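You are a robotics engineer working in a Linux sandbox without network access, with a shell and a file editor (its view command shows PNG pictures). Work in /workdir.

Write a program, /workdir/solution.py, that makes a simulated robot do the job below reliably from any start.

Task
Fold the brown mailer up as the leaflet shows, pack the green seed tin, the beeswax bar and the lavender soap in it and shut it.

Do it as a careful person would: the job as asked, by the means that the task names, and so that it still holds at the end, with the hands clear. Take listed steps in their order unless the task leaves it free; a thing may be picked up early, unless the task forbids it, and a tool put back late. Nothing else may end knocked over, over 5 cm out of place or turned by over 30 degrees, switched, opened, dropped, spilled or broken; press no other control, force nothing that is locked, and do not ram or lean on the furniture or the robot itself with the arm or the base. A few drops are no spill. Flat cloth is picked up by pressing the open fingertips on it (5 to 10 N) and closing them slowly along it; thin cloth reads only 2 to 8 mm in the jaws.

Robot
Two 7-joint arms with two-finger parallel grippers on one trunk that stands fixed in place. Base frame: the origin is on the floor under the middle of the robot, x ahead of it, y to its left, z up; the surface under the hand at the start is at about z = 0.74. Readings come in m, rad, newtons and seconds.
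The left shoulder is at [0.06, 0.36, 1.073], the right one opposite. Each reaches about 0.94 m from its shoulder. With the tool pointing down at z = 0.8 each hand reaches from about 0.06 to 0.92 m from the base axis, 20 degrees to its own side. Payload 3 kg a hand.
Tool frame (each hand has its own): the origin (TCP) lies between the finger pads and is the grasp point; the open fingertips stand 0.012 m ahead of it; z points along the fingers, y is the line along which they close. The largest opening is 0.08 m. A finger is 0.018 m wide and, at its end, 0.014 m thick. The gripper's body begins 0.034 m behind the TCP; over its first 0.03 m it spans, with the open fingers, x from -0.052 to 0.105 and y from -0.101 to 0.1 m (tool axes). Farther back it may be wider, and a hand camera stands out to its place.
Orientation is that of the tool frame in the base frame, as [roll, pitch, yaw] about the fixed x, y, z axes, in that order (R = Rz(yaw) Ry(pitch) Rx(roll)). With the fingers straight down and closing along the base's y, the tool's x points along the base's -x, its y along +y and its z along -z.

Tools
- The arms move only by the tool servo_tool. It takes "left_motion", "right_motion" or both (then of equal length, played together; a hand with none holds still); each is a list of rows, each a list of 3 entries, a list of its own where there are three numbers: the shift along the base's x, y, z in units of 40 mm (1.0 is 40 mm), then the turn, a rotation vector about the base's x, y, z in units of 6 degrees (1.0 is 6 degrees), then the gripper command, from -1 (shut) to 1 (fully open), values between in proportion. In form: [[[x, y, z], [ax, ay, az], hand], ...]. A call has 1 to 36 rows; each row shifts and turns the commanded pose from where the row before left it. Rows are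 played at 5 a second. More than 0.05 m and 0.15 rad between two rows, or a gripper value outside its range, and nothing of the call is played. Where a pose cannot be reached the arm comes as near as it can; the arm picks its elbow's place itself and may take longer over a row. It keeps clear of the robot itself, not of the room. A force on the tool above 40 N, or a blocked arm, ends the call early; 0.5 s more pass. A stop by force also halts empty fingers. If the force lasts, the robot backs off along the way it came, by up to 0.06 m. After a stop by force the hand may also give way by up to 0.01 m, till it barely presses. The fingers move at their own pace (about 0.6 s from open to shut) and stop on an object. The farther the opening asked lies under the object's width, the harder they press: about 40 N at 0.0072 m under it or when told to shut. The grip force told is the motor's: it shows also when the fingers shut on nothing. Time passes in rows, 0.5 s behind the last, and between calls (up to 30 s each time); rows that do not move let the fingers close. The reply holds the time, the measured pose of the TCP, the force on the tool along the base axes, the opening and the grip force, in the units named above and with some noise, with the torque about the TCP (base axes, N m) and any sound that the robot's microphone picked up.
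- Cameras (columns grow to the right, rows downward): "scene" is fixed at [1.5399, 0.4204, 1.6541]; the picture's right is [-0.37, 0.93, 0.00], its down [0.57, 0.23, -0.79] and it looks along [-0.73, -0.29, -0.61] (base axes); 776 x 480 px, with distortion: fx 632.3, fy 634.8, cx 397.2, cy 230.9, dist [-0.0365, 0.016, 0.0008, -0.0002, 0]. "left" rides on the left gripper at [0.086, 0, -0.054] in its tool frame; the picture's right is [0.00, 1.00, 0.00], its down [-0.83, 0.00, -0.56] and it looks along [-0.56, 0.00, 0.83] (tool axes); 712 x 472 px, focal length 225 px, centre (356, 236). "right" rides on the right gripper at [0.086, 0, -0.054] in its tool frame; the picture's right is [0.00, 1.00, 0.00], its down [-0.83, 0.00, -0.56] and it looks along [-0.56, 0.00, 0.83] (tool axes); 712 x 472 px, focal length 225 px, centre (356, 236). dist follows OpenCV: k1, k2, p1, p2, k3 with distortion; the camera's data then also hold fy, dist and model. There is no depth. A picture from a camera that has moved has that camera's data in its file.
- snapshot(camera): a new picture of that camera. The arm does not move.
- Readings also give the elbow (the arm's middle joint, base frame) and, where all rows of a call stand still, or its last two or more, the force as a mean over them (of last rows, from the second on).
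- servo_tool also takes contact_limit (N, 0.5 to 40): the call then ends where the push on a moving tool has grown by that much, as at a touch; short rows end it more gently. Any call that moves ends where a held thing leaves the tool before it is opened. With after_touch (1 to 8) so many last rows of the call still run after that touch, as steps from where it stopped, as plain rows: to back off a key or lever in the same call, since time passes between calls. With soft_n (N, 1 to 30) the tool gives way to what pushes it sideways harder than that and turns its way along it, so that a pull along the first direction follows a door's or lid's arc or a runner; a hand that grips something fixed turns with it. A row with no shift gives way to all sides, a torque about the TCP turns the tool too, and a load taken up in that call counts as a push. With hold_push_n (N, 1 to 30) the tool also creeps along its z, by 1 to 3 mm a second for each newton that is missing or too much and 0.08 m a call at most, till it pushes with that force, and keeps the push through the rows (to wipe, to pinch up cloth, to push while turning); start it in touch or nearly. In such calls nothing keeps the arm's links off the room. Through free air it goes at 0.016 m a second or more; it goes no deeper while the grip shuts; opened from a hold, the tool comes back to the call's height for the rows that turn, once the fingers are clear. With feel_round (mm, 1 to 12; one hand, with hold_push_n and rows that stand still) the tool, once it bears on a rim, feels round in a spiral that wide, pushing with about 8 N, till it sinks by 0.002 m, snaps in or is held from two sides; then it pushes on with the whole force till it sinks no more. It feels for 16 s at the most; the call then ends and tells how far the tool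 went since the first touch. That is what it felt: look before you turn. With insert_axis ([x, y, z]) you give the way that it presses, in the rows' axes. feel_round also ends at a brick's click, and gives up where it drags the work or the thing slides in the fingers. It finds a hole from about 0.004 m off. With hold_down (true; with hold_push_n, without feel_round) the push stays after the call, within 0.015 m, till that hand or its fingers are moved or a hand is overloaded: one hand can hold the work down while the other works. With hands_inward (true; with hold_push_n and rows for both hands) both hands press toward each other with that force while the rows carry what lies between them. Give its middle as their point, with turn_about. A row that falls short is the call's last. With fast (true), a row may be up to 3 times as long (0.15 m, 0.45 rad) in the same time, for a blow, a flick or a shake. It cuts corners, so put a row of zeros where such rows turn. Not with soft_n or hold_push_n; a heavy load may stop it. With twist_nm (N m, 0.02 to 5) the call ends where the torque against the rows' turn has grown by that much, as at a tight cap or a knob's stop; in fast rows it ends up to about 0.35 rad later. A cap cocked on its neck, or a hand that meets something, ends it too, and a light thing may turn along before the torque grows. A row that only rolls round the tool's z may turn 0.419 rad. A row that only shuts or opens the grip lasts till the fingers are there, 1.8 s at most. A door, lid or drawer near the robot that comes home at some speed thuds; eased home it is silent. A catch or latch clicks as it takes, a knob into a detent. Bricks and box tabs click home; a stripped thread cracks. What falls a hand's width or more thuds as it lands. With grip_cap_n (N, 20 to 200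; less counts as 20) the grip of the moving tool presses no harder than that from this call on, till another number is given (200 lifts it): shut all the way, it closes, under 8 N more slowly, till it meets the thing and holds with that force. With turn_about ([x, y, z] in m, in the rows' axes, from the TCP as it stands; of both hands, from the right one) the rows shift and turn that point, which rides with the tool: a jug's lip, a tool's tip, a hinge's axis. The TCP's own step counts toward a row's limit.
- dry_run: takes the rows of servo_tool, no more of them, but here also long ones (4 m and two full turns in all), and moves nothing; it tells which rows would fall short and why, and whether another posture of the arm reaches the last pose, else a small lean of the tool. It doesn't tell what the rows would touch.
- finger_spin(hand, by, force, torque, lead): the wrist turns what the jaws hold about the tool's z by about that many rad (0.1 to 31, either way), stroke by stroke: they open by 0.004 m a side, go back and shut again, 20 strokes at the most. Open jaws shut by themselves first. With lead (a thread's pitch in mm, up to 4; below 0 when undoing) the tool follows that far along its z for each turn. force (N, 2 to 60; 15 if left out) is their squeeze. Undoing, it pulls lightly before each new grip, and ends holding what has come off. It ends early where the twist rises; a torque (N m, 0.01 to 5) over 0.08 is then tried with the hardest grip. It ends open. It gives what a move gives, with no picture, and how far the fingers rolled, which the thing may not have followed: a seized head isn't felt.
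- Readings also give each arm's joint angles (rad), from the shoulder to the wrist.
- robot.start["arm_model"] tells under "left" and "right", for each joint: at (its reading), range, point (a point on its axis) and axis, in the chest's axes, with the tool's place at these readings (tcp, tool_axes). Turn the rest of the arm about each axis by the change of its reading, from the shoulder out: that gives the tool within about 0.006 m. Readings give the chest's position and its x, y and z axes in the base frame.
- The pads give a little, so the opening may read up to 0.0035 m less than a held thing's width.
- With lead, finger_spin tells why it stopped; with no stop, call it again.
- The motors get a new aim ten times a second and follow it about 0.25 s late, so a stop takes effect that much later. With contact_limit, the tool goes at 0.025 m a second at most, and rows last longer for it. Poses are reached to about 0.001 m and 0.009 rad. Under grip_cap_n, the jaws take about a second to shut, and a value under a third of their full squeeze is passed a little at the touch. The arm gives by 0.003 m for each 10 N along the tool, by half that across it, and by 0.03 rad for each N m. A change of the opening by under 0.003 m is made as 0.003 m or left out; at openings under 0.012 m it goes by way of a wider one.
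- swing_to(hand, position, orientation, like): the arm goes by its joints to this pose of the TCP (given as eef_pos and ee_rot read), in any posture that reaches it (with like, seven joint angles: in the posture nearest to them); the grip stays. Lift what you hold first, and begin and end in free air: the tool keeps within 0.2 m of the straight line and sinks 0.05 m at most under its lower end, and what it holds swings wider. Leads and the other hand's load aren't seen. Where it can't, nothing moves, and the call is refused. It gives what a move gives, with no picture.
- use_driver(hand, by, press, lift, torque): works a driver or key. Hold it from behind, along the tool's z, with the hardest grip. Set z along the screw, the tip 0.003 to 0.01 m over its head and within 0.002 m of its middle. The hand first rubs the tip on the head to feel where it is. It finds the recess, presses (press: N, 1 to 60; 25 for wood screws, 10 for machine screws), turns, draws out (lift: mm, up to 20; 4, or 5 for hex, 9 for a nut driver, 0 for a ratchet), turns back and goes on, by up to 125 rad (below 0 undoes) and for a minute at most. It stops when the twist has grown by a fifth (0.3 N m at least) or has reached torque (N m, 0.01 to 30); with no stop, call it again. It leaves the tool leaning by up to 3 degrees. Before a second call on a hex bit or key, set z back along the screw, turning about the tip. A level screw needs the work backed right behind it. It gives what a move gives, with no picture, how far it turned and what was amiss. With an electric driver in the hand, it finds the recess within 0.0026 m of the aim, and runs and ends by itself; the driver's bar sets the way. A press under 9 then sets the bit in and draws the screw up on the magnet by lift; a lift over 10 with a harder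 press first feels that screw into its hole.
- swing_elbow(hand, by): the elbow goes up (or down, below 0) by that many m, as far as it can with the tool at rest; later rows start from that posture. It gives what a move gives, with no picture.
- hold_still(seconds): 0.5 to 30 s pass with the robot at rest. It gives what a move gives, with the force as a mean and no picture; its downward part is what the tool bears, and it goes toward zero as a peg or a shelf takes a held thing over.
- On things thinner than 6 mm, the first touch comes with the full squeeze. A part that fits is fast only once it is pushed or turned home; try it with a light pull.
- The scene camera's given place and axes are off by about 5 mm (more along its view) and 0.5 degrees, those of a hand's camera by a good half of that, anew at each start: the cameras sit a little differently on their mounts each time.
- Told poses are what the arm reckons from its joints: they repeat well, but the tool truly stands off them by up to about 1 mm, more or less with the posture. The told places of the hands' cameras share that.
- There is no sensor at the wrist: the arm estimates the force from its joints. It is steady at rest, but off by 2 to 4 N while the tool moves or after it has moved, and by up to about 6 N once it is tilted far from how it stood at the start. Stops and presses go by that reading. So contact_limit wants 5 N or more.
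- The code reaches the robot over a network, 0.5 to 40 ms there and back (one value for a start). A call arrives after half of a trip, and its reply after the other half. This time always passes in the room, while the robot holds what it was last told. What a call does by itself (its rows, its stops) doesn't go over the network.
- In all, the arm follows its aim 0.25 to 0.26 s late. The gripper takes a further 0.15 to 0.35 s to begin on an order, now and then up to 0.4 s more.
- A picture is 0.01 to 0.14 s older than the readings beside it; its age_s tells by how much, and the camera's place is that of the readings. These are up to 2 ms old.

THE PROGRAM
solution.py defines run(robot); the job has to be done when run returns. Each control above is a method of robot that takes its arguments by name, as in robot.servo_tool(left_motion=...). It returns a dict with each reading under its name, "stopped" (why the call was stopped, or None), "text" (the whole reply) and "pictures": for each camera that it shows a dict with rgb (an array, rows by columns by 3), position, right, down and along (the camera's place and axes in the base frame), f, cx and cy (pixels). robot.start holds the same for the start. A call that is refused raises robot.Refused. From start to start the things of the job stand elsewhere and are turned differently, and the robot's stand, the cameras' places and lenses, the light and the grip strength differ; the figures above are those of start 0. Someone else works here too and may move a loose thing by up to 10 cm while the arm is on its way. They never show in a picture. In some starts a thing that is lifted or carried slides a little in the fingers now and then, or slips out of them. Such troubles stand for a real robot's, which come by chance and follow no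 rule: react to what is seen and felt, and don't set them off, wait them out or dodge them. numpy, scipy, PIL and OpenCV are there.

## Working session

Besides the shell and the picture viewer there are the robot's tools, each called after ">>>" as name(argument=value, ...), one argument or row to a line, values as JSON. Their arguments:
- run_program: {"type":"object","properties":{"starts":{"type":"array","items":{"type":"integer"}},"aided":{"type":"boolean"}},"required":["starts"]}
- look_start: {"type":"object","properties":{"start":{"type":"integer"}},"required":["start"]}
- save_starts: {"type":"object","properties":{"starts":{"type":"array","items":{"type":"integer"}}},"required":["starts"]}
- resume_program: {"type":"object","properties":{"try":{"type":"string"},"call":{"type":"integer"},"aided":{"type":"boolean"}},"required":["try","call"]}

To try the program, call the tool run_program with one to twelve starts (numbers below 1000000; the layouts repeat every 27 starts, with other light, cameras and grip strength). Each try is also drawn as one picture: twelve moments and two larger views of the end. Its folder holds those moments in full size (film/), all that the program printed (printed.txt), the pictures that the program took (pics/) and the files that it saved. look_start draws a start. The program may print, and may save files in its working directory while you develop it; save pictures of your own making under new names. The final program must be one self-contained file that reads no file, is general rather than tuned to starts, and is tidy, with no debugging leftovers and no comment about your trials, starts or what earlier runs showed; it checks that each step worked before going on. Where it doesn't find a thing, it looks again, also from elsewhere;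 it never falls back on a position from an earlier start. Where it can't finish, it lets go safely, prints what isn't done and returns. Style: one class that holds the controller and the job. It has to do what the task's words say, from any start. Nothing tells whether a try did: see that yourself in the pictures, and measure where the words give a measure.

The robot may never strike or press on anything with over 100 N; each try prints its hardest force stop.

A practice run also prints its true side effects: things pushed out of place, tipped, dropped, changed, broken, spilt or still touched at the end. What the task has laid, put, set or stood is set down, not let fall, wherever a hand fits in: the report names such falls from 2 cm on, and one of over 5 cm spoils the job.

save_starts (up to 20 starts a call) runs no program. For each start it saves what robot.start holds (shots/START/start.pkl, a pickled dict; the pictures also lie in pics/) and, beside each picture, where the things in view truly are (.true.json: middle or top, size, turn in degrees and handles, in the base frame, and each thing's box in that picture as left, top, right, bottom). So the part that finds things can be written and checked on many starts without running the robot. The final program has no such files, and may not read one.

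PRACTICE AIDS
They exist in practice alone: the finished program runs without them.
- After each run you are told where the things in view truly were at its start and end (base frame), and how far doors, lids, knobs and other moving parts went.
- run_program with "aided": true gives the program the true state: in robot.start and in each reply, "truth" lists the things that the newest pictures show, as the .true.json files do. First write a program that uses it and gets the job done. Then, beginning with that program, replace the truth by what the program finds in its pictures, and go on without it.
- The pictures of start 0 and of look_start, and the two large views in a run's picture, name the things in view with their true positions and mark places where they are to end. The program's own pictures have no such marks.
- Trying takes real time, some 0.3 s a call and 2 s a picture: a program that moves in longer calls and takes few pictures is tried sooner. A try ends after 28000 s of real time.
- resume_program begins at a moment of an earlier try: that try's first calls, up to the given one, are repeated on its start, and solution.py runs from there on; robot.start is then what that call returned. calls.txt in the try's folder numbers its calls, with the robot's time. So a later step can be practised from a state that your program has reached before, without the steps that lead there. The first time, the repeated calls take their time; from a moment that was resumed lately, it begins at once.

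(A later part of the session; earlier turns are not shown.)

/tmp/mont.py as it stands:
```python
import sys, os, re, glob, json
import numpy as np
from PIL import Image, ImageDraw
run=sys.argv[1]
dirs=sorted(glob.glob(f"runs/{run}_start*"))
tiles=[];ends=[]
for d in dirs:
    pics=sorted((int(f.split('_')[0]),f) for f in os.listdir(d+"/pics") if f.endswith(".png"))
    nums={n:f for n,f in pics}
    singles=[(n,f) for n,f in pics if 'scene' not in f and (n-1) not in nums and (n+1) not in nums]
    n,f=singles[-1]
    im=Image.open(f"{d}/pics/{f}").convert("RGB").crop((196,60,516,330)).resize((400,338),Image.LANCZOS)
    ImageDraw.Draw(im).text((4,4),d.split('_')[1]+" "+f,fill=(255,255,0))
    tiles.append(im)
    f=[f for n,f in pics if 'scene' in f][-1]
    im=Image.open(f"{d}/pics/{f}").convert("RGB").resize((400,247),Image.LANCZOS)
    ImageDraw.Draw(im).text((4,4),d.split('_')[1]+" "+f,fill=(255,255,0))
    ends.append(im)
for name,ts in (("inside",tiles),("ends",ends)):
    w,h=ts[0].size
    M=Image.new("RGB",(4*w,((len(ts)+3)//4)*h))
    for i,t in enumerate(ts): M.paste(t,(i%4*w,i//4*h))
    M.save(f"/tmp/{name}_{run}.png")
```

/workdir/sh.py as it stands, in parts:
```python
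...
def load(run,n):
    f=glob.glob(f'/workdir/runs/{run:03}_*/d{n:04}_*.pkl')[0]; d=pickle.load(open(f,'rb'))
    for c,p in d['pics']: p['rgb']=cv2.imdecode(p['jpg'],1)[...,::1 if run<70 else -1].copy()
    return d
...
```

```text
truly, parts that move: brown mailer left front ear turns from 90 (shut) to 0 (open) degrees: -0 at the start, -20.2 to 164.3 on the way, 89.4 at the end; brown mailer left inner wall turns from 90 (shut) to 0 (open) degrees: -0 at the start, -0.3 to 107 on the way, 90.2 at the end; brown mailer left wall top turns from 90 (shut) to 0 (open) degrees: -0 at the start, -0.8 to 93.5 on the way, 89.1 at the end; brown mailer left outer wall turns from 90 (shut) to 0 (open) degrees: -0 at the start, -0 to 90.7 on the way, 89.5 at the end; brown mailer front wall turns from 90 (shut) to 0 (open) degrees: 0 at the start, 0 to 145.3 on the way, 89.2 at the end; brown mailer right front ear turns from 90 (shut) to 0 (open) degrees: -0 at the start, -20.2 to 162.9 on the way, 89.4 at the end; brown mailer right inner wall turns from 90 (shut) to 0 (open) degrees: -0 at the start, -0 to 107.6 on the way, 90.8 at the end; brown mailer right wall top turns from 90 (shut) to 0 (open) degrees: -0 at the start, -0 to 98.9 on the way, 88.5 at the end
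The mailer is folded, packed and shut.

start 303: the program ran to its end; ended at 1162 s after 664 calls; force stops 0; side effects: none; picture: runs/106_start303/film.png
truly, at the start (base frame, m): brown mailer middle [0.602, 0.033, 0.741], turned -178.0 degrees; green seed tin middle [0.805, -0.104, 0.748], turned -56.0 degrees; brown mailer inside top [0.602, 0.029, 0.743], turned -178.0 degrees; beeswax bar middle [0.908, 0.118, 0.748], turned -7.0 degrees; lavender soap middle [0.316, 0.066, 0.749], turned -48.0 degrees; mailer leaflet middle [0.666, -0.342, 0.873], turned -178.0 degrees; brown mailer tuck flap middle [0.611, -0.201, 0.741], turned to -0.0 degrees (shut 90.0, open 0.0); brown mailer right lid wing middle [0.505, -0.13, 0.741], turned to 0.0 degrees (shut 90.0, open 0.0); brown mailer right front ear middle [0.487, 0.108, 0.741], turned to -0.0 degrees (shut 90.0, open 0.0); brown mailer lid middle [0.608, -0.126, 0.741], turned to -0.0 degrees (shut 90.0, open 0.0); brown mailer front wall middle [0.599, 0.113, 0.741], turned to 0.0 degrees (shut 90.0, open 0.0); brown mailer right back ear middle [0.493, -0.05, 0.741], turned to 0.0 degrees (shut 90.0, open 0.0); brown mailer back wall middle [0.605, -0.047, 0.741], turned to -0.0 degrees (shut 90.0, open 0.0); brown mailer left lid wing middle [0.711, -0.123, 0.741], turned to 0.0 degrees (shut 90.0, open 0.0); brown mailer right outer wall middle [0.48, 0.029, 0.741], turned to -0.0 degrees (shut 90.0, open 0.0); brown mailer left front ear middle [0.712, 0.116, 0.741], turned to -0.0 degrees (shut 90.0, open 0.0)
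truly, at the end (base frame, m): brown mailer middle [0.56, 0.098, 0.741], turned 1.0 degrees; brown mailer left wall top middle [0.47, 0.097, 0.8], turned to 90.3 degrees (shut 90.0, open 0.0); brown mailer back wall middle [0.559, 0.149, 0.771], turned to 90.6 degrees (shut 90.0, open 0.0); brown mailer lid middle [0.56, 0.099, 0.798], turned to 91.5 degrees (shut 90.0, open 0.0); brown mailer front wall middle [0.561, 0.046, 0.77], turned to 89.3 degrees (shut 90.0, open 0.0); brown mailer tuck flap middle [0.561, 0.049, 0.77], turned to 88.0 degrees (shut 90.0, open 0.0); brown mailer left inner wall middle [0.474, 0.097, 0.771], turned to 88.9 degrees (shut 90.0, open 0.0); brown mailer left outer wall middle [0.466, 0.097, 0.771], turned to 89.5 degrees (shut 90.0, open 0.0); brown mailer right wall top middle [0.65, 0.099, 0.8], turned to 90.0 degrees (shut 90.0, open 0.0); mailer leaflet middle [0.666, -0.342, 0.873], turned -178.0 degrees; brown mailer right inner wall middle [0.646, 0.099, 0.771], turned to 89.3 degrees (shut 90.0, open 0.0); brown mailer right outer wall middle [0.654, 0.099, 0.771], turned to 89.5 degrees (shut 90.0, open 0.0)
truly, parts that move: brown mailer tuck flap turns from 90 (shut) to 0 (open) degrees: -0 at the start, -1.4 to 116.7 on the way, 88 at the end; brown mailer right lid wing turns from 90 (shut) to 0 (open) degrees: 0 at the start, -1 to 160.8 on the way, 95.8 at the end; brown mailer right front ear turns from 90 (shut) to 0 (open) degrees: -0 at the start, -19 to 160.8 on the way, 89.4 at the end; brown mailer lid turns from 90 (shut) to 0 (open) degrees: -0 at the start, -46.2 to 91.5 on the way, 91.5 at the end; brown mailer front wall turns from 90 (shut) to 0 (open) degrees: 0 at the start, -0.1 to 144.8 on the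 way, 89.3 at the end; brown mailer right back ear turns from 90 (shut) to 0 (open) degrees: 0 at the start, -47.1 to 162.7 on the way, 89.4 at the end; brown mailer back wall turns from 90 (shut) to 0 (open) degrees: -0 at the start, -0 to 153 on the way, 90.6 at the end; brown mailer left lid wing turns from 90 (shut) to 0 (open) degrees: 0 at the start, 0 to 157 on the way, 93.2 at the end
The mailer is folded, packed and shut.

start 305: the program ran to its end; ended at 1121 s after 648 calls; force stops 1, the hardest at 40 N; side effects: none; picture: runs/106_start305/film.png
truly, at the start (base frame, m): brown mailer middle [0.523, 0.143, 0.741], turned -135.0 degrees; green seed tin middle [0.845, 0.244, 0.748], turned 173.0 degrees; brown mailer inside top [0.526, 0.14, 0.743], turned -135.0 degrees; beeswax bar middle [0.805, 0.147, 0.748], turned -176.0 degrees; lavender soap middle [0.285, 0.121, 0.749], turned 9.0 degrees; mailer leaflet middle [0.65, -0.26, 0.873], turned 178.0 degrees; brown mailer left front ear middle [0.547, 0.278, 0.741], turned to -0.0 degrees (shut 90.0, open 0.0); brown mailer right lid wing middle [0.562, -0.043, 0.741], turned to 0.0 degrees (shut 90.0, open 0.0); brown mailer right back ear middle [0.499, 0.008, 0.741], turned to 0.0 degrees (shut 90.0, open 0.0); brown mailer left inner wall middle [0.655, 0.274, 0.741], turned to -0.0 degrees (shut 90.0, open 0.0); brown mailer left wall top middle [0.633, 0.252, 0.741], turned to -0.0 degrees (shut 90.0, open 0.0); brown mailer left outer wall middle [0.61, 0.229, 0.741], turned to -0.0 degrees (shut 90.0, open 0.0); brown mailer front wall middle [0.467, 0.2, 0.741], turned to 0.0 degrees (shut 90.0, open 0.0); brown mailer tuck flap middle [0.688, -0.024, 0.741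], turned to -0.0 degrees (shut 90.0, open 0.0); brown mailer lid middle [0.635, 0.03, 0.741], turned to -0.0 degrees (shut 90.0, open 0.0); brown mailer right inner wall middle [0.391, 0.012, 0.741], turned to -0.0 degrees (shut 90.0, open 0.0)
truly, at the end (base frame, m): brown mailer middle [0.546, 0.123, 0.741], turned 0.0 degrees; brown mailer left wall top middle [0.456, 0.124, 0.799], turned to 91.6 degrees (shut 90.0, open 0.0); brown mailer back wall middle [0.546, 0.174, 0.771], turned to 91.1 degrees (shut 90.0, open 0.0); brown mailer front wall middle [0.546, 0.072, 0.77], turned to 89.3 degrees (shut 90.0, open 0.0); mailer leaflet middle [0.65, -0.26, 0.873], turned 178.0 degrees; brown mailer lid middle [0.546, 0.124, 0.797], turned to 91.5 degrees (shut 90.0, open 0.0); brown mailer left inner wall middle [0.46, 0.124, 0.771], turned to 87.7 degrees (shut 90.0, open 0.0); brown mailer left outer wall middle [0.452, 0.124, 0.771], turned to 89.5 degrees (shut 90.0, open 0.0); brown mailer right wall top middle [0.636, 0.123, 0.8], turned to 89.9 degrees (shut 90.0, open 0.0); brown mailer right lid wing middle [0.627, 0.124, 0.776], turned to 91.9 degrees (shut 90.0, open 0.0); brown mailer right inner wall middle [0.632, 0.123, 0.771], turned to 89.4 degrees (shut 90.0, open 0.0); brown mailer right outer wall middle [0.639, 0.123, 0.771], turned to 89.5 degrees (shut 90.0, open 0.0)
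truly, parts that move: brown mailer left front ear turns from 90 (shut) to 0 (open) degrees: -0 at the start, -20.7 to 162.4 on the way, 89.5 at the end; brown mailer right lid wing turns from 90 (shut) to 0 (open) degrees: 0 at the start, -0.8 to 154.6 on the way, 91.9 at the end; brown mailer right back ear turns from 90 (shut) to 0 (open) degrees: 0 at the start, -41.8 to 167.2 on the way, 89.5 at the end; brown mailer left inner wall turns from 90 (shut) to 0 (open) degrees: -0 at the start, -0 to 100.6 on the way, 87.7 at the end; brown mailer left wall top turns from 90 (shut) to 0 (open) degrees: -0 at the start, -0 to 94.6 on the way, 91.6 at the end; brown mailer left outer wall turns from 90 (shut) to 0 (open) degrees: -0 at the start, -0 to 91.1 on the way, 89.5 at the end; brown mailer front wall turns from 90 (shut) to 0 (open) degrees: 0 at the start, 0 to 145.5 on the way, 89.3 at the end; brown mailer tuck flap turns from 90 (shut) to 0 (open) degrees: -0 at the start, -1.8 to 117.1 on the way, 88 at the end
The mailer is folded, packed and shut.

start 307: the program ran to its end; ended at 1117 s after 656 calls; force stops 0; side effects: none; picture: runs/106_start307/film.png
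truly, at the start (base frame, m): brown mailer middle [0.545, 0.191, 0.741], turned 180.0 degrees; green seed tin middle [0.851, 0.013, 0.748], turned 18.0 degrees; brown mailer inside top [0.545, 0.187, 0.743], turned 180.0 degrees; beeswax bar middle [0.904, 0.13, 0.748], turned 138.0 degrees; lavender soap middle [0.284, 0.092, 0.749], turned 176.0 degrees; mailer leaflet middle [0.582, -0.213, 0.873], turned -179.0 degrees; brown mailer front wall middle [0.545, 0.271, 0.741], turned to 0.0 degrees (shut 90.0, open 0.0); brown mailer right front ear middle [0.433, 0.27, 0.741], turned to -0.0 degrees (shut 90.0, open 0.0); brown mailer tuck flap middle [0.545, -0.044, 0.741], turned to -0.0 degrees (shut 90.0, open 0.0); brown mailer left front ear middle [0.658, 0.27, 0.741], turned to -0.0 degrees (shut 90.0, open 0.0); brown mailer right outer wall middle [0.423, 0.191, 0.741], turned to -0.0 degrees (shut 90.0, open 0.0); brown mailer right wall top middle [0.391, 0.191, 0.741], turned to -0.0 degrees (shut 90.0, open 0.0); brown mailer left lid wing middle [0.648, 0.031, 0.741], turned to 0.0 degrees (shut 90.0, open 0.0); brown mailer right inner wall middle [0.359, 0.191, 0.741], turned to -0.0 degrees (shut 90.0, open 0.0); brown mailer lid middle [0.545, 0.032, 0.741], turned to -0.0 degrees (shut 90.0, open 0.0); brown mailer left outer wall middle [0.668, 0.191, 0.741], turned to -0.0 degrees (shut 90.0, open 0.0)
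truly, at the end (base frame, m): brown mailer middle [0.536, 0.138, 0.741], turned 0.0 degrees; mailer leaflet middle [0.582, -0.213, 0.873], turned -179.0 degrees; brown mailer left wall top middle [0.446, 0.138, 0.8], turned to 89.4 degrees (shut 90.0, open 0.0); brown mailer back wall middle [0.536, 0.189, 0.771], turned to 90.2 degrees (shut 90.0, open 0.0); brown mailer lid middle [0.536, 0.139, 0.798], turned to 91.5 degrees (shut 90.0, open 0.0); brown mailer front wall middle [0.536, 0.086, 0.77], turned to 89.3 degrees (shut 90.0, open 0.0); brown mailer tuck flap middle [0.536, 0.089, 0.771], turned to 88.0 degrees (shut 90.0, open 0.0); brown mailer left inner wall middle [0.45, 0.138, 0.771], turned to 89.9 degrees (shut 90.0, open 0.0); brown mailer left outer wall middle [0.443, 0.138, 0.771], turned to 89.5 degrees (shut 90.0, open 0.0); brown mailer right wall top middle [0.626, 0.138, 0.8], turned to 88.9 degrees (shut 90.0, open 0.0); brown mailer right lid wing middle [0.617, 0.14, 0.777], turned to 92.6 degrees (shut 90.0, open 0.0); brown mailer right inner wall middle [0.623, 0.138, 0.771], turned to 90.4 degrees (shut 90.0, open 0.0); brown mailer right outer wall middle [0.63, 0.138, 0.771], turned to 89.5 degrees (shut 90.0, open 0.0)
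truly, parts that move: brown mailer front wall turns from 90 (shut) to 0 (open) degrees: 0 at the start, 0 to 144.9 on the way, 89.3 at the end; brown mailer right front ear turns from 90 (shut) to 0 (open) degrees: -0 at the start, -19.3 to 162.3 on the way, 89.5 at the end; brown mailer tuck flap turns from 90 (shut) to 0 (open) degrees: -0 at the start, -1.3 to 114.7 on the way, 88 at the end; brown mailer left front ear turns from 90 (shut) to 0 (open) degrees: -0 at the start, -19.3 to 162.2 on the way, 89.4 at the end; brown mailer right outer wall turns from 90 (shut) to 0 (open) degrees: -0 at the start, -0 to 90.6 on the way, 89.5 at the end; brown mailer right wall top turns from 90 (shut) to 0 (open) degrees: -0 at the start, -0.7 to 99 on the way, 88.9 at the end; brown mailer left lid wing turns from 90 (shut) to 0 (open) degrees: 0 at the start, -0.2 to 158.4 on the way, 93 at the end; brown mailer right inner wall turns from 90 (shut) to 0 (open) degrees: -0 at the start, -0.7 to 108.1 on the way, 90.4 at the end
The mailer is folded, packed and shut.

start 309: the program ran to its end; ended at 1103 s after 634 calls; force stops 0; side effects: none; picture: runs/106_start309/film.png
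truly, at the start (base frame, m): brown mailer middle [0.65, 0.282, 0.741], turned -72.0 degrees; green seed tin middle [0.644, 0.582, 0.748], turned 119.0 degrees; brown mailer inside top [0.654, 0.283, 0.743], turned -72.0 degrees; beeswax bar middle [0.755, 0.548, 0.748], turned 91.0 degrees; lavender soap middle [0.618, -0.024, 0.749], turned 4.0 degrees; brown mailer right front ear middle [0.61, 0.15, 0.741], turned to -0.0 degrees (shut 90.0, open 0.0); brown mailer left inner wall middle [0.592, 0.459, 0.741], turned to -0.0 degrees (shut 90.0, open 0.0); brown mailer right inner wall middle [0.708, 0.105, 0.741], turned to -0.0 degrees (shut 90.0, open 0.0); brown mailer right wall top middle [0.698, 0.135, 0.741], turned to -0.0 degrees (shut 90.0, open 0.0); brown mailer left wall top middle [0.602, 0.429, 0.741], turned to -0.0 degrees (shut 90.0, open 0.0); brown mailer front wall middle [0.574, 0.257, 0.741], turned to 0.0 degrees (shut 90.0, open 0.0); brown mailer left front ear middle [0.54, 0.364, 0.741], turned to -0.0 degrees (shut 90.0, open 0.0); brown mailer right outer wall middle [0.688, 0.165, 0.741], turned to -0.0 degrees (shut 90.0, open 0.0); brown mailer left outer wall middle [0.612, 0.398, 0.741], turned to -0.0 degrees (shut 90.0, open 0.0); brass wing nut middle [0.628, 0.685, 0.764], turned -90.0 degrees; oak stave middle [0.612, 0.767, 0.8], turned -180.0 degrees
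truly, at the end (base frame, m): brown mailer left wall top middle [0.567, 0.011, 0.799], turned to 91.4 degrees (shut 90.0, open 0.0); brown mailer left lid wing middle [0.576, 0.012, 0.778], turned to 92.2 degrees (shut 90.0, open 0.0); brown mailer back wall middle [0.656, 0.063, 0.771], turned to 90.1 degrees (shut 90.0, open 0.0); brown mailer lid middle [0.657, 0.013, 0.799], turned to 90.3 degrees (shut 90.0, open 0.0); brown mailer left outer wall middle [0.563, 0.011, 0.771], turned to 89.5 degrees (shut 90.0, open 0.0); brown mailer tuck flap middle [0.657, -0.037, 0.773], turned to 89.2 degrees (shut 90.0, open 0.0); brown mailer front wall middle [0.657, -0.04, 0.77], turned to 89.7 degrees (shut 90.0, open 0.0); brown mailer right wall top middle [0.747, 0.012, 0.8], turned to 87.3 degrees (shut 90.0, open 0.0); brown mailer right inner wall middle [0.743, 0.012, 0.772], turned to 92.0 degrees (shut 90.0, open 0.0); brown mailer right outer wall middle [0.751, 0.012, 0.771], turned to 89.5 degrees (shut 90.0, open 0.0)
truly, parts that move: brown mailer right front ear turns from 90 (shut) to 0 (open) degrees: -0 at the start, -18.7 to 164.1 on the way, 89.4 at the end; brown mailer left inner wall turns from 90 (shut) to 0 (open) degrees: -0 at the start, -0.6 to 99.7 on the way, 87.9 at the end; brown mailer right inner wall turns from 90 (shut) to 0 (open) degrees: -0 at the start, -0 to 110.2 on the way, 92 at the end; brown mailer right wall top turns from 90 (shut) to 0 (open) degrees: -0 at the start, -0 to 98.8 on the way, 87.3 at the end; brown mailer left wall top turns from 90 (shut) to 0 (open) degrees: -0 at the start, -1 to 95.5 on the way, 91.4 at the end; brown mailer front wall turns from 90 (shut) to 0 (open) degrees: 0 at the start, 0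 to 144.7 on the way, 89.7 at the end; brown mailer left front ear turns from 90 (shut) to 0 (open) degrees: -0 at the start, -18.7 to 163 on the way, 89.4 at the end; brown mailer right outer wall turns from 90 (shut) to 0 (open) degrees: -0 at the start, -0 to 90.6 on the way, 89.5 at the end
The mailer is folded, packed and shut.

start 311: the program ran to its end; ended at 1156 s after 677 calls; force stops 0; side effects: none; picture: runs/106_start311/film.png
truly, at the start (base frame, m): brown mailer middle [0.621, -0.043, 0.742], turned 172.0 degrees; green seed tin middle [0.871, 0.072, 0.748], turned 52.0 degrees; brown mailer inside top [0.621, -0.047, 0.743], turned 172.0 degrees; beeswax bar middle [0.893, -0.077, 0.748], turned 81.0 degrees; lavender soap middle [0.347, -0.061, 0.749], turned -107.0 degrees; mailer leaflet middle [0.632, -0.403, 0.873], turned 174.0 degrees; brown mailer tuck flap middle [0.587, -0.275, 0.742], turned to -0.0 degrees (shut 90.0, open 0.0); brown mailer lid middle [0.598, -0.201, 0.742], turned to 0.0 degrees (shut 90.0, open 0.0); brown mailer left lid wing middle [0.7, -0.216, 0.742], turned to 0.0 degrees (shut 90.0, open 0.0); brown mailer back wall middle [0.61, -0.123, 0.741], turned to 0.0 degrees (shut 90.0, open 0.0); brown mailer left back ear middle [0.721, -0.137, 0.741], turned to 0.0 degrees (shut 90.0, open 0.0); brown mailer right lid wing middle [0.496, -0.186, 0.742], turned to 0.0 degrees (shut 90.0, open 0.0); brown mailer right front ear middle [0.522, 0.052, 0.742], turned to -0.0 degrees (shut 90.0, open 0.0); brown mailer right back ear middle [0.499, -0.105, 0.741], turned to 0.0 degrees (shut 90.0, open 0.0); brown mailer left outer wall middle [0.743, -0.061, 0.742], turned to -0.0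 degrees (shut 90.0, open 0.0); brown mailer left wall top middle [0.775, -0.065, 0.741], turned to 0.0 degrees (shut 90.0, open 0.0)
truly, at the end (base frame, m): brown mailer middle [0.564, 0.039, 0.741], turned 0.0 degrees; brown mailer left wall top middle [0.473, 0.039, 0.8], turned to 89.6 degrees (shut 90.0, open 0.0); brown mailer back wall middle [0.564, 0.09, 0.771], turned to 90.7 degrees (shut 90.0, open 0.0); brown mailer lid middle [0.564, 0.04, 0.798], turned to 91.5 degrees (shut 90.0, open 0.0); brown mailer front wall middle [0.564, -0.013, 0.77], turned to 89.4 degrees (shut 90.0, open 0.0); brown mailer tuck flap middle [0.564, -0.01, 0.77], turned to 88.0 degrees (shut 90.0, open 0.0); mailer leaflet middle [0.632, -0.403, 0.873], turned 174.0 degrees; brown mailer left inner wall middle [0.477, 0.039, 0.771], turned to 89.7 degrees (shut 90.0, open 0.0); brown mailer left outer wall middle [0.47, 0.039, 0.771], turned to 89.5 degrees (shut 90.0, open 0.0); brown mailer right wall top middle [0.654, 0.039, 0.8], turned to 89.2 degrees (shut 90.0, open 0.0); brown mailer right lid wing middle [0.644, 0.04, 0.776], turned to 93.3 degrees (shut 90.0, open 0.0); brown mailer right inner wall middle [0.65, 0.039, 0.771], turned to 90.1 degrees (shut 90.0, open 0.0); brown mailer right outer wall middle [0.657, 0.039, 0.771], turned to 89.5 degrees (shut 90.0, open 0.0)
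truly, parts that move: brown mailer tuck flap turns from 90 (shut) to 0 (open) degrees: -0 at the start, -1.4 to 117.6 on the way, 88 at the end; brown mailer lid turns from 90 (shut) to 0 (open) degrees: 0 at the start, -47.4 to 91.5 on the way, 91.5 at the end; brown mailer left lid wing turns from 90 (shut) to 0 (open) degrees: 0 at the start, -0.2 to 154.6 on the way, 92.1 at the end; brown mailer back wall turns from 90 (shut) to 0 (open) degrees: 0 at the start, 0 to 150.3 on the way, 90.7 at the end; brown mailer left back ear turns from 90 (shut) to 0 (open) degrees: 0 at the start, -37.3 to 161.5 on the way, 89.4 at the end; brown mailer right lid wing turns from 90 (shut) to 0 (open) degrees: 0 at the start, -0.7 to 156.9 on the way, 93.3 at the end; brown mailer right front ear turns from 90 (shut) to 0 (open) degrees: -0 at the start, -23 to 163.2 on the way, 89.4 at the end; brown mailer right back ear turns from 90 (shut) to 0 (open) degrees: 0 at the start, -37.3 to 163.8 on the way, 89.5 at the end
The mailer is folded, packed and shut.

start 314: the program ran to its end; ended at 1034 s after 603 calls; force stops 2, the hardest at 40 N; side effects: none; picture: runs/106_start314/film.png
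truly, at the start (base frame, m): brown mailer middle [0.487, -0.079, 0.741], turned 6.0 degrees; green seed tin middle [0.725, 0.111, 0.748], turned 64.0 degrees; brown mailer inside top [0.486, -0.075, 0.743], turned 6.0 degrees; beeswax bar middle [0.821, -0.06, 0.748], turned -86.0 degrees; lavender soap middle [0.266, 0.106, 0.749], turned -95.0 degrees; mailer leaflet middle [0.614, -0.328, 0.873], turned -169.0 degrees; brown mailer right front ear middle [0.606, -0.147, 0.741], turned to -0.0 degrees (shut 90.0, open 0.0); brown mailer tuck flap middle [0.464, 0.154, 0.741], turned to -0.0 degrees (shut 90.0, open 0.0); brown mailer front wall middle [0.494, -0.159, 0.741], turned to 0.0 degrees (shut 90.0, open 0.0); brown mailer right wall top middle [0.641, -0.064, 0.741], turned to -0.0 degrees (shut 90.0, open 0.0); brown mailer right outer wall middle [0.608, -0.067, 0.741], turned to -0.0 degrees (shut 90.0, open 0.0); brown mailer right inner wall middle [0.672, -0.061, 0.741], turned to -0.0 degrees (shut 90.0, open 0.0); brown mailer lid middle [0.471, 0.08, 0.741], turned to -0.0 degrees (shut 90.0, open 0.0); brown mailer right lid wing middle [0.574, 0.09, 0.741], turned to 0.0 degrees (shut 90.0, open 0.0); brown mailer left lid wing middle [0.368, 0.07, 0.741], turned to 0.0 degrees (shut 90.0, open 0.0); brown mailer right back ear middle [0.591, 0.011, 0.741], turned to 0.0 degrees (shut 90.0, open 0.0)
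truly, at the end (base frame, m): brown mailer middle [0.561, 0.081, 0.741], turned 1.0 degrees; mailer leaflet middle [0.614, -0.328, 0.873], turned -169.0 degrees; brown mailer left wall top middle [0.471, 0.08, 0.799], turned to 91.3 degrees (shut 90.0, open 0.0); brown mailer back wall middle [0.56, 0.132, 0.771], turned to 90.6 degrees (shut 90.0, open 0.0); brown mailer front wall middle [0.562, 0.029, 0.77], turned to 89.3 degrees (shut 90.0, open 0.0); brown mailer tuck flap middle [0.562, 0.032, 0.77], turned to 88.0 degrees (shut 90.0, open 0.0); brown mailer lid middle [0.561, 0.082, 0.798], turned to 91.5 degrees (shut 90.0, open 0.0); brown mailer left lid wing middle [0.48, 0.081, 0.777], turned to 94.0 degrees (shut 90.0, open 0.0); brown mailer left inner wall middle [0.474, 0.08, 0.771], turned to 88.0 degrees (shut 90.0, open 0.0); brown mailer left outer wall middle [0.467, 0.08, 0.771], turned to 89.5 degrees (shut 90.0, open 0.0); brown mailer right wall top middle [0.651, 0.082, 0.8], turned to 89.3 degrees (shut 90.0, open 0.0); brown mailer right inner wall middle [0.647, 0.082, 0.771], turned to 90.0 degrees (shut 90.0, open 0.0); brown mailer right outer wall middle [0.654, 0.082, 0.771], turned to 89.5 degrees (shut 90.0, open 0.0)
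truly, parts that move: brown mailer right front ear turns from 90 (shut) to 0 (open) degrees: -0 at the start, -19.8 to 160.9 on the way, 89.4 at the end; brown mailer tuck flap turns from 90 (shut) to 0 (open) degrees: -0 at the start, -3.2 to 115.5 on the way, 88 at the end; brown mailer front wall turns from 90 (shut) to 0 (open) degrees: 0 at the start, 0 to 145.1 on the way, 89.3 at the end; brown mailer right wall top turns from 90 (shut) to 0 (open) degrees: -0 at the start, -0 to 99 on the way, 89.3 at the end; brown mailer right outer wall turns from 90 (shut) to 0 (open) degrees: -0 at the start, -0 to 90.6 on the way, 89.5 at the end; brown mailer right inner wall turns from 90 (shut) to 0 (open) degrees: -0 at the start, -0 to 106.9 on the way, 90 at the end; brown mailer lid turns from 90 (shut) to 0 (open) degrees: -0 at the start, -46.9 to 91.5 on the way, 91.5 at the end; brown mailer right lid wing turns from 90 (shut) to 0 (open) degrees: 0 at the start, -0.8 to 155.5 on the way, 92.4 at the end
The mailer is folded, packed and shut.

start 317: the program ran to its end; ended at 1108 s after 640 calls; force stops 0; side effects: none; picture: runs/106_start317/film.png
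truly, at the start (base frame, m): brown mailer middle [0.517, 0.049, 0.741], turned -123.0 degrees; green seed tin middle [0.803, -0.132, 0.748], turned 101.0 degrees; brown mailer inside top [0.52, 0.047, 0.743], turned -123.0 degrees; beeswax bar middle [0.912, 0.123, 0.748], turned 3.0 degrees; lavender soap middle [0.271, 0.072, 0.749], turned 176.0 degrees; mailer leaflet middle [0.645, -0.333, 0.873], turned -172.0 degrees; brown mailer right lid wing middle [0.595, -0.124, 0.741], turned to 0.0 degrees (shut 90.0, open 0.0); brown mailer right back ear middle [0.522, -0.088, 0.741], turned to 0.0 degrees (shut 90.0, open 0.0); brown mailer lid middle [0.651, -0.037, 0.741], turned to -0.0 degrees (shut 90.0, open 0.0); brown mailer tuck flap middle [0.714, -0.078, 0.741], turned to -0.0 degrees (shut 90.0, open 0.0); brown mailer left inner wall middle [0.618, 0.206, 0.741], turned to -0.0 degrees (shut 90.0, open 0.0); brown mailer left front ear middle [0.511, 0.186, 0.741], turned to -0.0 degrees (shut 90.0, open 0.0); brown mailer right wall top middle [0.433, -0.081, 0.741], turned to -0.0 degrees (shut 90.0, open 0.0); brown mailer right inner wall middle [0.416, -0.108, 0.741], turned to -0.0 degrees (shut 90.0, open 0.0); brown mailer right outer wall middle [0.451, -0.054, 0.741], turned to -0.0 degrees (shut 90.0, open 0.0); brown mailer back wall middle [0.585, 0.005, 0.741], turned to -0.0 degrees (shut 90.0, open 0.0)
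truly, at the end (base frame, m): brown mailer middle [0.559, 0.082, 0.741], turned 0.0 degrees; brown mailer left wall top middle [0.469, 0.082, 0.8], turned to 89.5 degrees (shut 90.0, open 0.0); brown mailer back wall middle [0.559, 0.134, 0.771], turned to 90.2 degrees (shut 90.0, open 0.0); brown mailer lid middle [0.559, 0.084, 0.799], turned to 90.1 degrees (shut 90.0, open 0.0); brown mailer tuck flap middle [0.56, 0.034, 0.773], turned to 89.5 degrees (shut 90.0, open 0.0); brown mailer front wall middle [0.56, 0.031, 0.77], turned to 90.0 degrees (shut 90.0, open 0.0); mailer leaflet middle [0.645, -0.333, 0.873], turned -172.0 degrees; brown mailer left outer wall middle [0.466, 0.082, 0.771], turned to 89.5 degrees (shut 90.0, open 0.0); brown mailer right wall top middle [0.65, 0.083, 0.8], turned to 89.7 degrees (shut 90.0, open 0.0); brown mailer right lid wing middle [0.641, 0.084, 0.778], turned to 92.2 degrees (shut 90.0, open 0.0); brown mailer right inner wall middle [0.646, 0.083, 0.771], turned to 89.6 degrees (shut 90.0, open 0.0); brown mailer right outer wall middle [0.653, 0.083, 0.771], turned to 89.5 degrees (shut 90.0, open 0.0)
truly, parts that move: brown mailer right lid wing turns from 90 (shut) to 0 (open) degrees: 0 at the start, -0.8 to 154.9 on the way, 92.2 at the end; brown mailer right back ear turns from 90 (shut) to 0 (open) degrees: 0 at the start, -38.9 to 160.2 on the way, 89.4 at the end; brown mailer lid turns from 90 (shut) to 0 (open) degrees: -0 at the start, -46.2 to 90.1 on the way, 90.1 at the end; brown mailer tuck flap turns from 90 (shut) to 0 (open) degrees: -0 at the start, -1.1 to 114.7 on the way, 89.5 at the end; brown mailer left inner wall turns from 90 (shut) to 0 (open) degrees: -0 at the start, -1 to 110.4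 on the way, 89.8 at the end; brown mailer left front ear turns from 90 (shut) to 0 (open) degrees: -0 at the start, -19.7 to 161.8 on the way, 89.5 at the end; brown mailer right wall top turns from 90 (shut) to 0 (open) degrees: -0 at the start, -0 to 98.9 on the way, 89.7 at the end; brown mailer right inner wall turns from 90 (shut) to 0 (open) degrees: -0 at the start, -0 to 108.2 on the way, 89.6 at the end
packing the green seed tin: the green seed tin slipped out of the jaws
The mailer is folded, packed and shut.

start 319: the program ran to its end; ended at 1107 s after 633 calls; force stops 1, the hardest at 40 N; side effects: none; picture: runs/106_start319/film.png
truly, at the start (base frame, m): brown mailer middle [0.56, -0.015, 0.741], turned 165.0 degrees; green seed tin middle [0.812, 0.056, 0.748], turned -166.0 degrees; brown mailer inside top [0.558, -0.019, 0.743], turned 165.0 degrees; beeswax bar middle [0.827, -0.177, 0.748], turned -148.0 degrees; lavender soap middle [0.308, -0.119, 0.749], turned -3.0 degrees; mailer leaflet middle [0.553, -0.383, 0.873], turned 175.0 degrees; brown mailer tuck flap middle [0.499, -0.242, 0.741], turned to -0.0 degrees (shut 90.0, open 0.0); brown mailer left lid wing middle [0.618, -0.196, 0.741], turned to 0.0 degrees (shut 90.0, open 0.0); brown mailer lid middle [0.518, -0.169, 0.741], turned to -0.0 degrees (shut 90.0, open 0.0); brown mailer right front ear middle [0.471, 0.09, 0.741], turned to -0.0 degrees (shut 90.0, open 0.0); brown mailer front wall middle [0.58, 0.062, 0.741], turned to 0.0 degrees (shut 90.0, open 0.0); brown mailer left back ear middle [0.648, -0.121, 0.741], turned to 0.0 degrees (shut 90.0, open 0.0); brown mailer back wall middle [0.539, -0.093, 0.741], turned to -0.0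 degrees (shut 90.0, open 0.0); brown mailer right lid wing middle [0.419, -0.143, 0.741], turned to 0.0 degrees (shut 90.0, open 0.0); brown mailer left front ear middle [0.689, 0.032, 0.741], turned to -0.0 degrees (shut 90.0, open 0.0); brown mailer right outer wall middle [0.441, 0.016, 0.741], turned to -0.0 degrees (shut 90.0, open 0.0)
truly, at the end (base frame, m): brown mailer middle [0.557, 0.04, 0.741], turned 0.0 degrees; mailer leaflet middle [0.553, -0.383, 0.873], turned 175.0 degrees; brown mailer left wall top middle [0.467, 0.039, 0.799], turned to 91.1 degrees (shut 90.0, open 0.0); brown mailer back wall middle [0.557, 0.091, 0.771], turned to 90.2 degrees (shut 90.0, open 0.0); brown mailer lid middle [0.557, 0.041, 0.799], turned to 90.1 degrees (shut 90.0, open 0.0); brown mailer tuck flap middle [0.558, -0.009, 0.773], turned to 89.5 degrees (shut 90.0, open 0.0); brown mailer front wall middle [0.558, -0.012, 0.77], turned to 90.2 degrees (shut 90.0, open 0.0); brown mailer left inner wall middle [0.471, 0.039, 0.771], turned to 88.2 degrees (shut 90.0, open 0.0); brown mailer left outer wall middle [0.464, 0.039, 0.771], turned to 89.5 degrees (shut 90.0, open 0.0); brown mailer right wall top middle [0.648, 0.04, 0.799], turned to 91.5 degrees (shut 90.0, open 0.0); brown mailer right lid wing middle [0.638, 0.041, 0.778], turned to 92.7 degrees (shut 90.0, open 0.0); brown mailer right inner wall middle [0.644, 0.04, 0.771], turned to 87.8 degrees (shut 90.0, open 0.0); brown mailer right outer wall middle [0.651, 0.04, 0.771], turned to 89.5 degrees (shut 90.0, open 0.0)
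truly, parts that move: brown mailer tuck flap turns from 90 (shut) to 0 (open) degrees: -0 at the start, -2.1 to 113.2 on the way, 89.5 at the end; brown mailer left lid wing turns from 90 (shut) to 0 (open) degrees: 0 at the start, -0.1 to 156.1 on the way, 92.8 at the end; brown mailer lid turns from 90 (shut) to 0 (open) degrees: -0 at the start, -45.1 to 90.1 on the way, 90.1 at the end; brown mailer right front ear turns from 90 (shut) to 0 (open) degrees: -0 at the start, -20.3 to 163.2 on the way, 89.5 at the end; brown mailer front wall turns from 90 (shut) to 0 (open) degrees: 0 at the start, 0 to 145.3 on the way, 90.2 at the end; brown mailer left back ear turns from 90 (shut) to 0 (open) degrees: 0 at the start, -36.5 to 162.6 on the way, 89.6 at the end; brown mailer back wall turns from 90 (shut) to 0 (open) degrees: -0 at the start, -0 to 150.4 on the way, 90.2 at the end; brown mailer right lid wing turns from 90 (shut) to 0 (open) degrees: 0 at the start, -0.7 to 155.8 on the way, 92.7 at the end
The mailer is folded, packed and shut.

start 320: the program ran to its end; ended at 314 s after 204 calls; force stops 0; side effects: none; picture: runs/106_start320/film.png
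truly, at the start (base frame, m): brown mailer middle [0.608, -0.101, 0.741], turned 150.0 degrees; green seed tin middle [0.825, -0.032, 0.748], turned -104.0 degrees; brown mailer inside top [0.606, -0.105, 0.743], turned 150.0 degrees; beeswax bar middle [0.899, -0.126, 0.748], turned 107.0 degrees; lavender soap middle [0.357, 0.044, 0.749], turned -45.0 degrees; brown mailer tuck flap middle [0.489, -0.303, 0.741], turned to -0.0 degrees (shut 90.0, open 0.0); brown mailer lid middle [0.527, -0.239, 0.741], turned to -0.0 degrees (shut 90.0, open 0.0); brown mailer right lid wing middle [0.438, -0.187, 0.741], turned to 0.0 degrees (shut 90.0, open 0.0); brown mailer left lid wing middle [0.616, -0.291, 0.741], turned to 0.0 degrees (shut 90.0, open 0.0); brown mailer back wall middle [0.567, -0.171, 0.741], turned to -0.0 degrees (shut 90.0, open 0.0); mailer leaflet middle [0.716, -0.417, 0.873], turned -166.0 degrees; brown mailer right back ear middle [0.471, -0.112, 0.741], turned to 0.0 degrees (shut 90.0, open 0.0); brown mailer left back ear middle [0.665, -0.226, 0.741], turned to 0.0 degrees (shut 90.0, open 0.0); brown mailer right front ear middle [0.551, 0.024, 0.741], turned to -0.0 degrees (shut 90.0, open 0.0); brown mailer right outer wall middle [0.503, -0.039, 0.741], turned to -0.0 degrees (shut 90.0, open 0.0); brown mailer left outer wall middle [0.714, -0.163, 0.741], turned to -0.0 degrees (shut 90.0, open 0.0)
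truly, at the end (base frame, m): brown mailer middle [0.608, -0.101, 0.741], turned 150.0 degrees; green seed tin middle [0.396, -0.394, 0.748], turned -74.0 degrees; brown mailer inside top [0.606, -0.105, 0.743], turned 150.0 degrees; beeswax bar middle [0.948, -0.162, 0.748], turned 108.0 degrees; lavender soap middle [0.313, 0.062, 0.749], turned -45.0 degrees; brown mailer tuck flap middle [0.489, -0.303, 0.741], turned to -0.0 degrees (shut 90.0, open 0.0); mailer leaflet middle [0.716, -0.417, 0.873], turned -166.0 degrees; brown mailer lid middle [0.527, -0.239, 0.741], turned to -0.0 degrees (shut 90.0, open 0.0); brown mailer right front ear middle [0.551, 0.024, 0.742], turned to 0.0 degrees (shut 90.0, open 0.0); brown mailer left lid wing middle [0.616, -0.291, 0.742], turned to 0.0 degrees (shut 90.0, open 0.0); brown mailer right inner wall middle [0.448, -0.007, 0.742], turned to -0.0 degrees (shut 90.0, open 0.0); brown mailer right wall top middle [0.475, -0.023, 0.742], turned to -0.0 degrees (shut 90.0, open 0.0); brown mailer back wall middle [0.567, -0.171, 0.741], turned to 0.0 degrees (shut 90.0, open 0.0); brown mailer right lid wing middle [0.438, -0.187, 0.741], turned to -0.0 degrees (shut 90.0, open 0.0); brown mailer right outer wall middle [0.503, -0.039, 0.742], turned to 0.0 degrees (shut 90.0, open 0.0); brown mailer left back ear middle [0.665, -0.226, 0.742], turned to 0.0 degrees (shut 90.0, open 0.0)
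truly, parts that move: brown mailer tuck flap turns from 90 (shut) to 0 (open) degrees: -0 at the start, -0 to -0 on the way, -0 at the end; brown mailer lid turns from 90 (shut) to 0 (open) degrees: -0 at the start, -0 to -0 on the way, -0 at the end; brown mailer right lid wing turns from 90 (shut) to 0 (open) degrees: 0 at the start, 0 to 0 on the way, -0 at the end; brown mailer left lid wing turns from 90 (shut) to 0 (open) degrees: 0 at the start, 0 to 0 on the way, 0 at the end; brown mailer back wall turns from 90 (shut) to 0 (open) degrees: -0 at the start, -0 to -0 on the way, 0 at the end; brown mailer right back ear turns from 90 (shut) to 0 (open) degrees: 0 at the start, 0 to 0 on the way, -0 at the end; brown mailer left back ear turns from 90 (shut) to 0 (open) degrees: 0 at the start, 0 to 0 on the way, 0 at the end; brown mailer right front ear turns from 90 (shut) to 0 (open) degrees: -0 at the start, -0 to -0 on the way, 0 at the end
making room: a pose is out of reach
making room: a pose is out of reach
making room: a pose is out of reach
making room: a pose is out of reach
making room: a pose is out of reach
making room: a pose is out of reach
making room: a pose is out of reach
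making room: a pose is out of reach
Not done: making room, laying the blank out, raising the front wall, creasing the back wall, standing both walls up, folding the right ears in, folding the left ears in, locking the left wall, locking the right wall, folding the right wing, folding the left wing, folding the tuck flap, packing the green seed tin, packing the beeswax bar, packing the lavender soap, shutting the lid
```

```bash
cd /workdir && cmp solution.py bak/solution_105.py && echo same; python3 /tmp/mont.py 106; python3 - <<'E'
import glob,json,os
for f in sorted(glob.glob('runs/106_start320/pics/*.json')):
    n=int(os.path.basename(f).split('_')[0])
    if 60<n<150 and 'true' not in f:
        j=json.load(open(f)); p=j.get('position') or j.get('camera',{}).get('position'); print(os.path.basename(f)[:5],[round(p[0]*1000),round(p[1]*1000),round(p[2]*1000-740)] if 'scene' not in f else '',end='; ')
E
echo; sed -n 66,104p runs/106_start320/calls.txt | tr '\n' ';'
```

```text
same
066_r [417, -479, 132]; 071_r [919, -121, 187]; 072_s ; 073_l [490, 448, 353]; 075_r [960, -157, 187]; 078_r [960, -157, 141]; 090_s ; 091_l [491, 197, 352]; 092_r [490, -400, 353]; 097_r [961, -158, 186]; 099_r [960, -158, 140]; 111_s ; 112_l [490, 197, 352]; 113_r [490, -400, 354]; 118_r [961, -157, 187]; 120_r [960, -158, 141]; 132_s ; 133_l [490, 197, 352]; 134_r [490, -399, 353]; 138_r [961, -162, 187]; 141_r [959, -162, 141]; 
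66 97.1 s snapshot;67 97.9 s servo_tool;68 98.6 s servo_tool;69 100.1 s hold_still;70 100.9 s servo_tool;71 103.0 s servo_tool;72 106.9 s servo_tool;73 109.1 s servo_tool;74 112.1 s swing_to;75 113.8 s swing_to;76 113.8 s snapshot;77 113.8 s snapshot;78 113.9 s snapshot;79 117.7 s swing_to;80 121.2 s swing_to;81 122.4 s servo_tool;82 122.5 s snapshot;83 124.0 s servo_tool;84 124.0 s snapshot;85 124.8 s servo_tool;86 125.6 s servo_tool;87 127.1 s hold_still;88 127.8 s servo_tool;89 130.0 s servo_tool;90 134.1 s servo_tool;91 136.2 s servo_tool;92 139.3 s swing_to;93 141.0 s swing_to;94 141.0 s snapshot;95 141.1 s snapshot;96 141.1 s snapshot;97 145.9 s swing_to;98 149.5 s swing_to;99 150.8 s servo_tool;100 150.8 s snapshot;101 152.7 s servo_tool;102 152.7 s snapshot;103 153.7 s servo_tool;104 155.2 s servo_tool;
```

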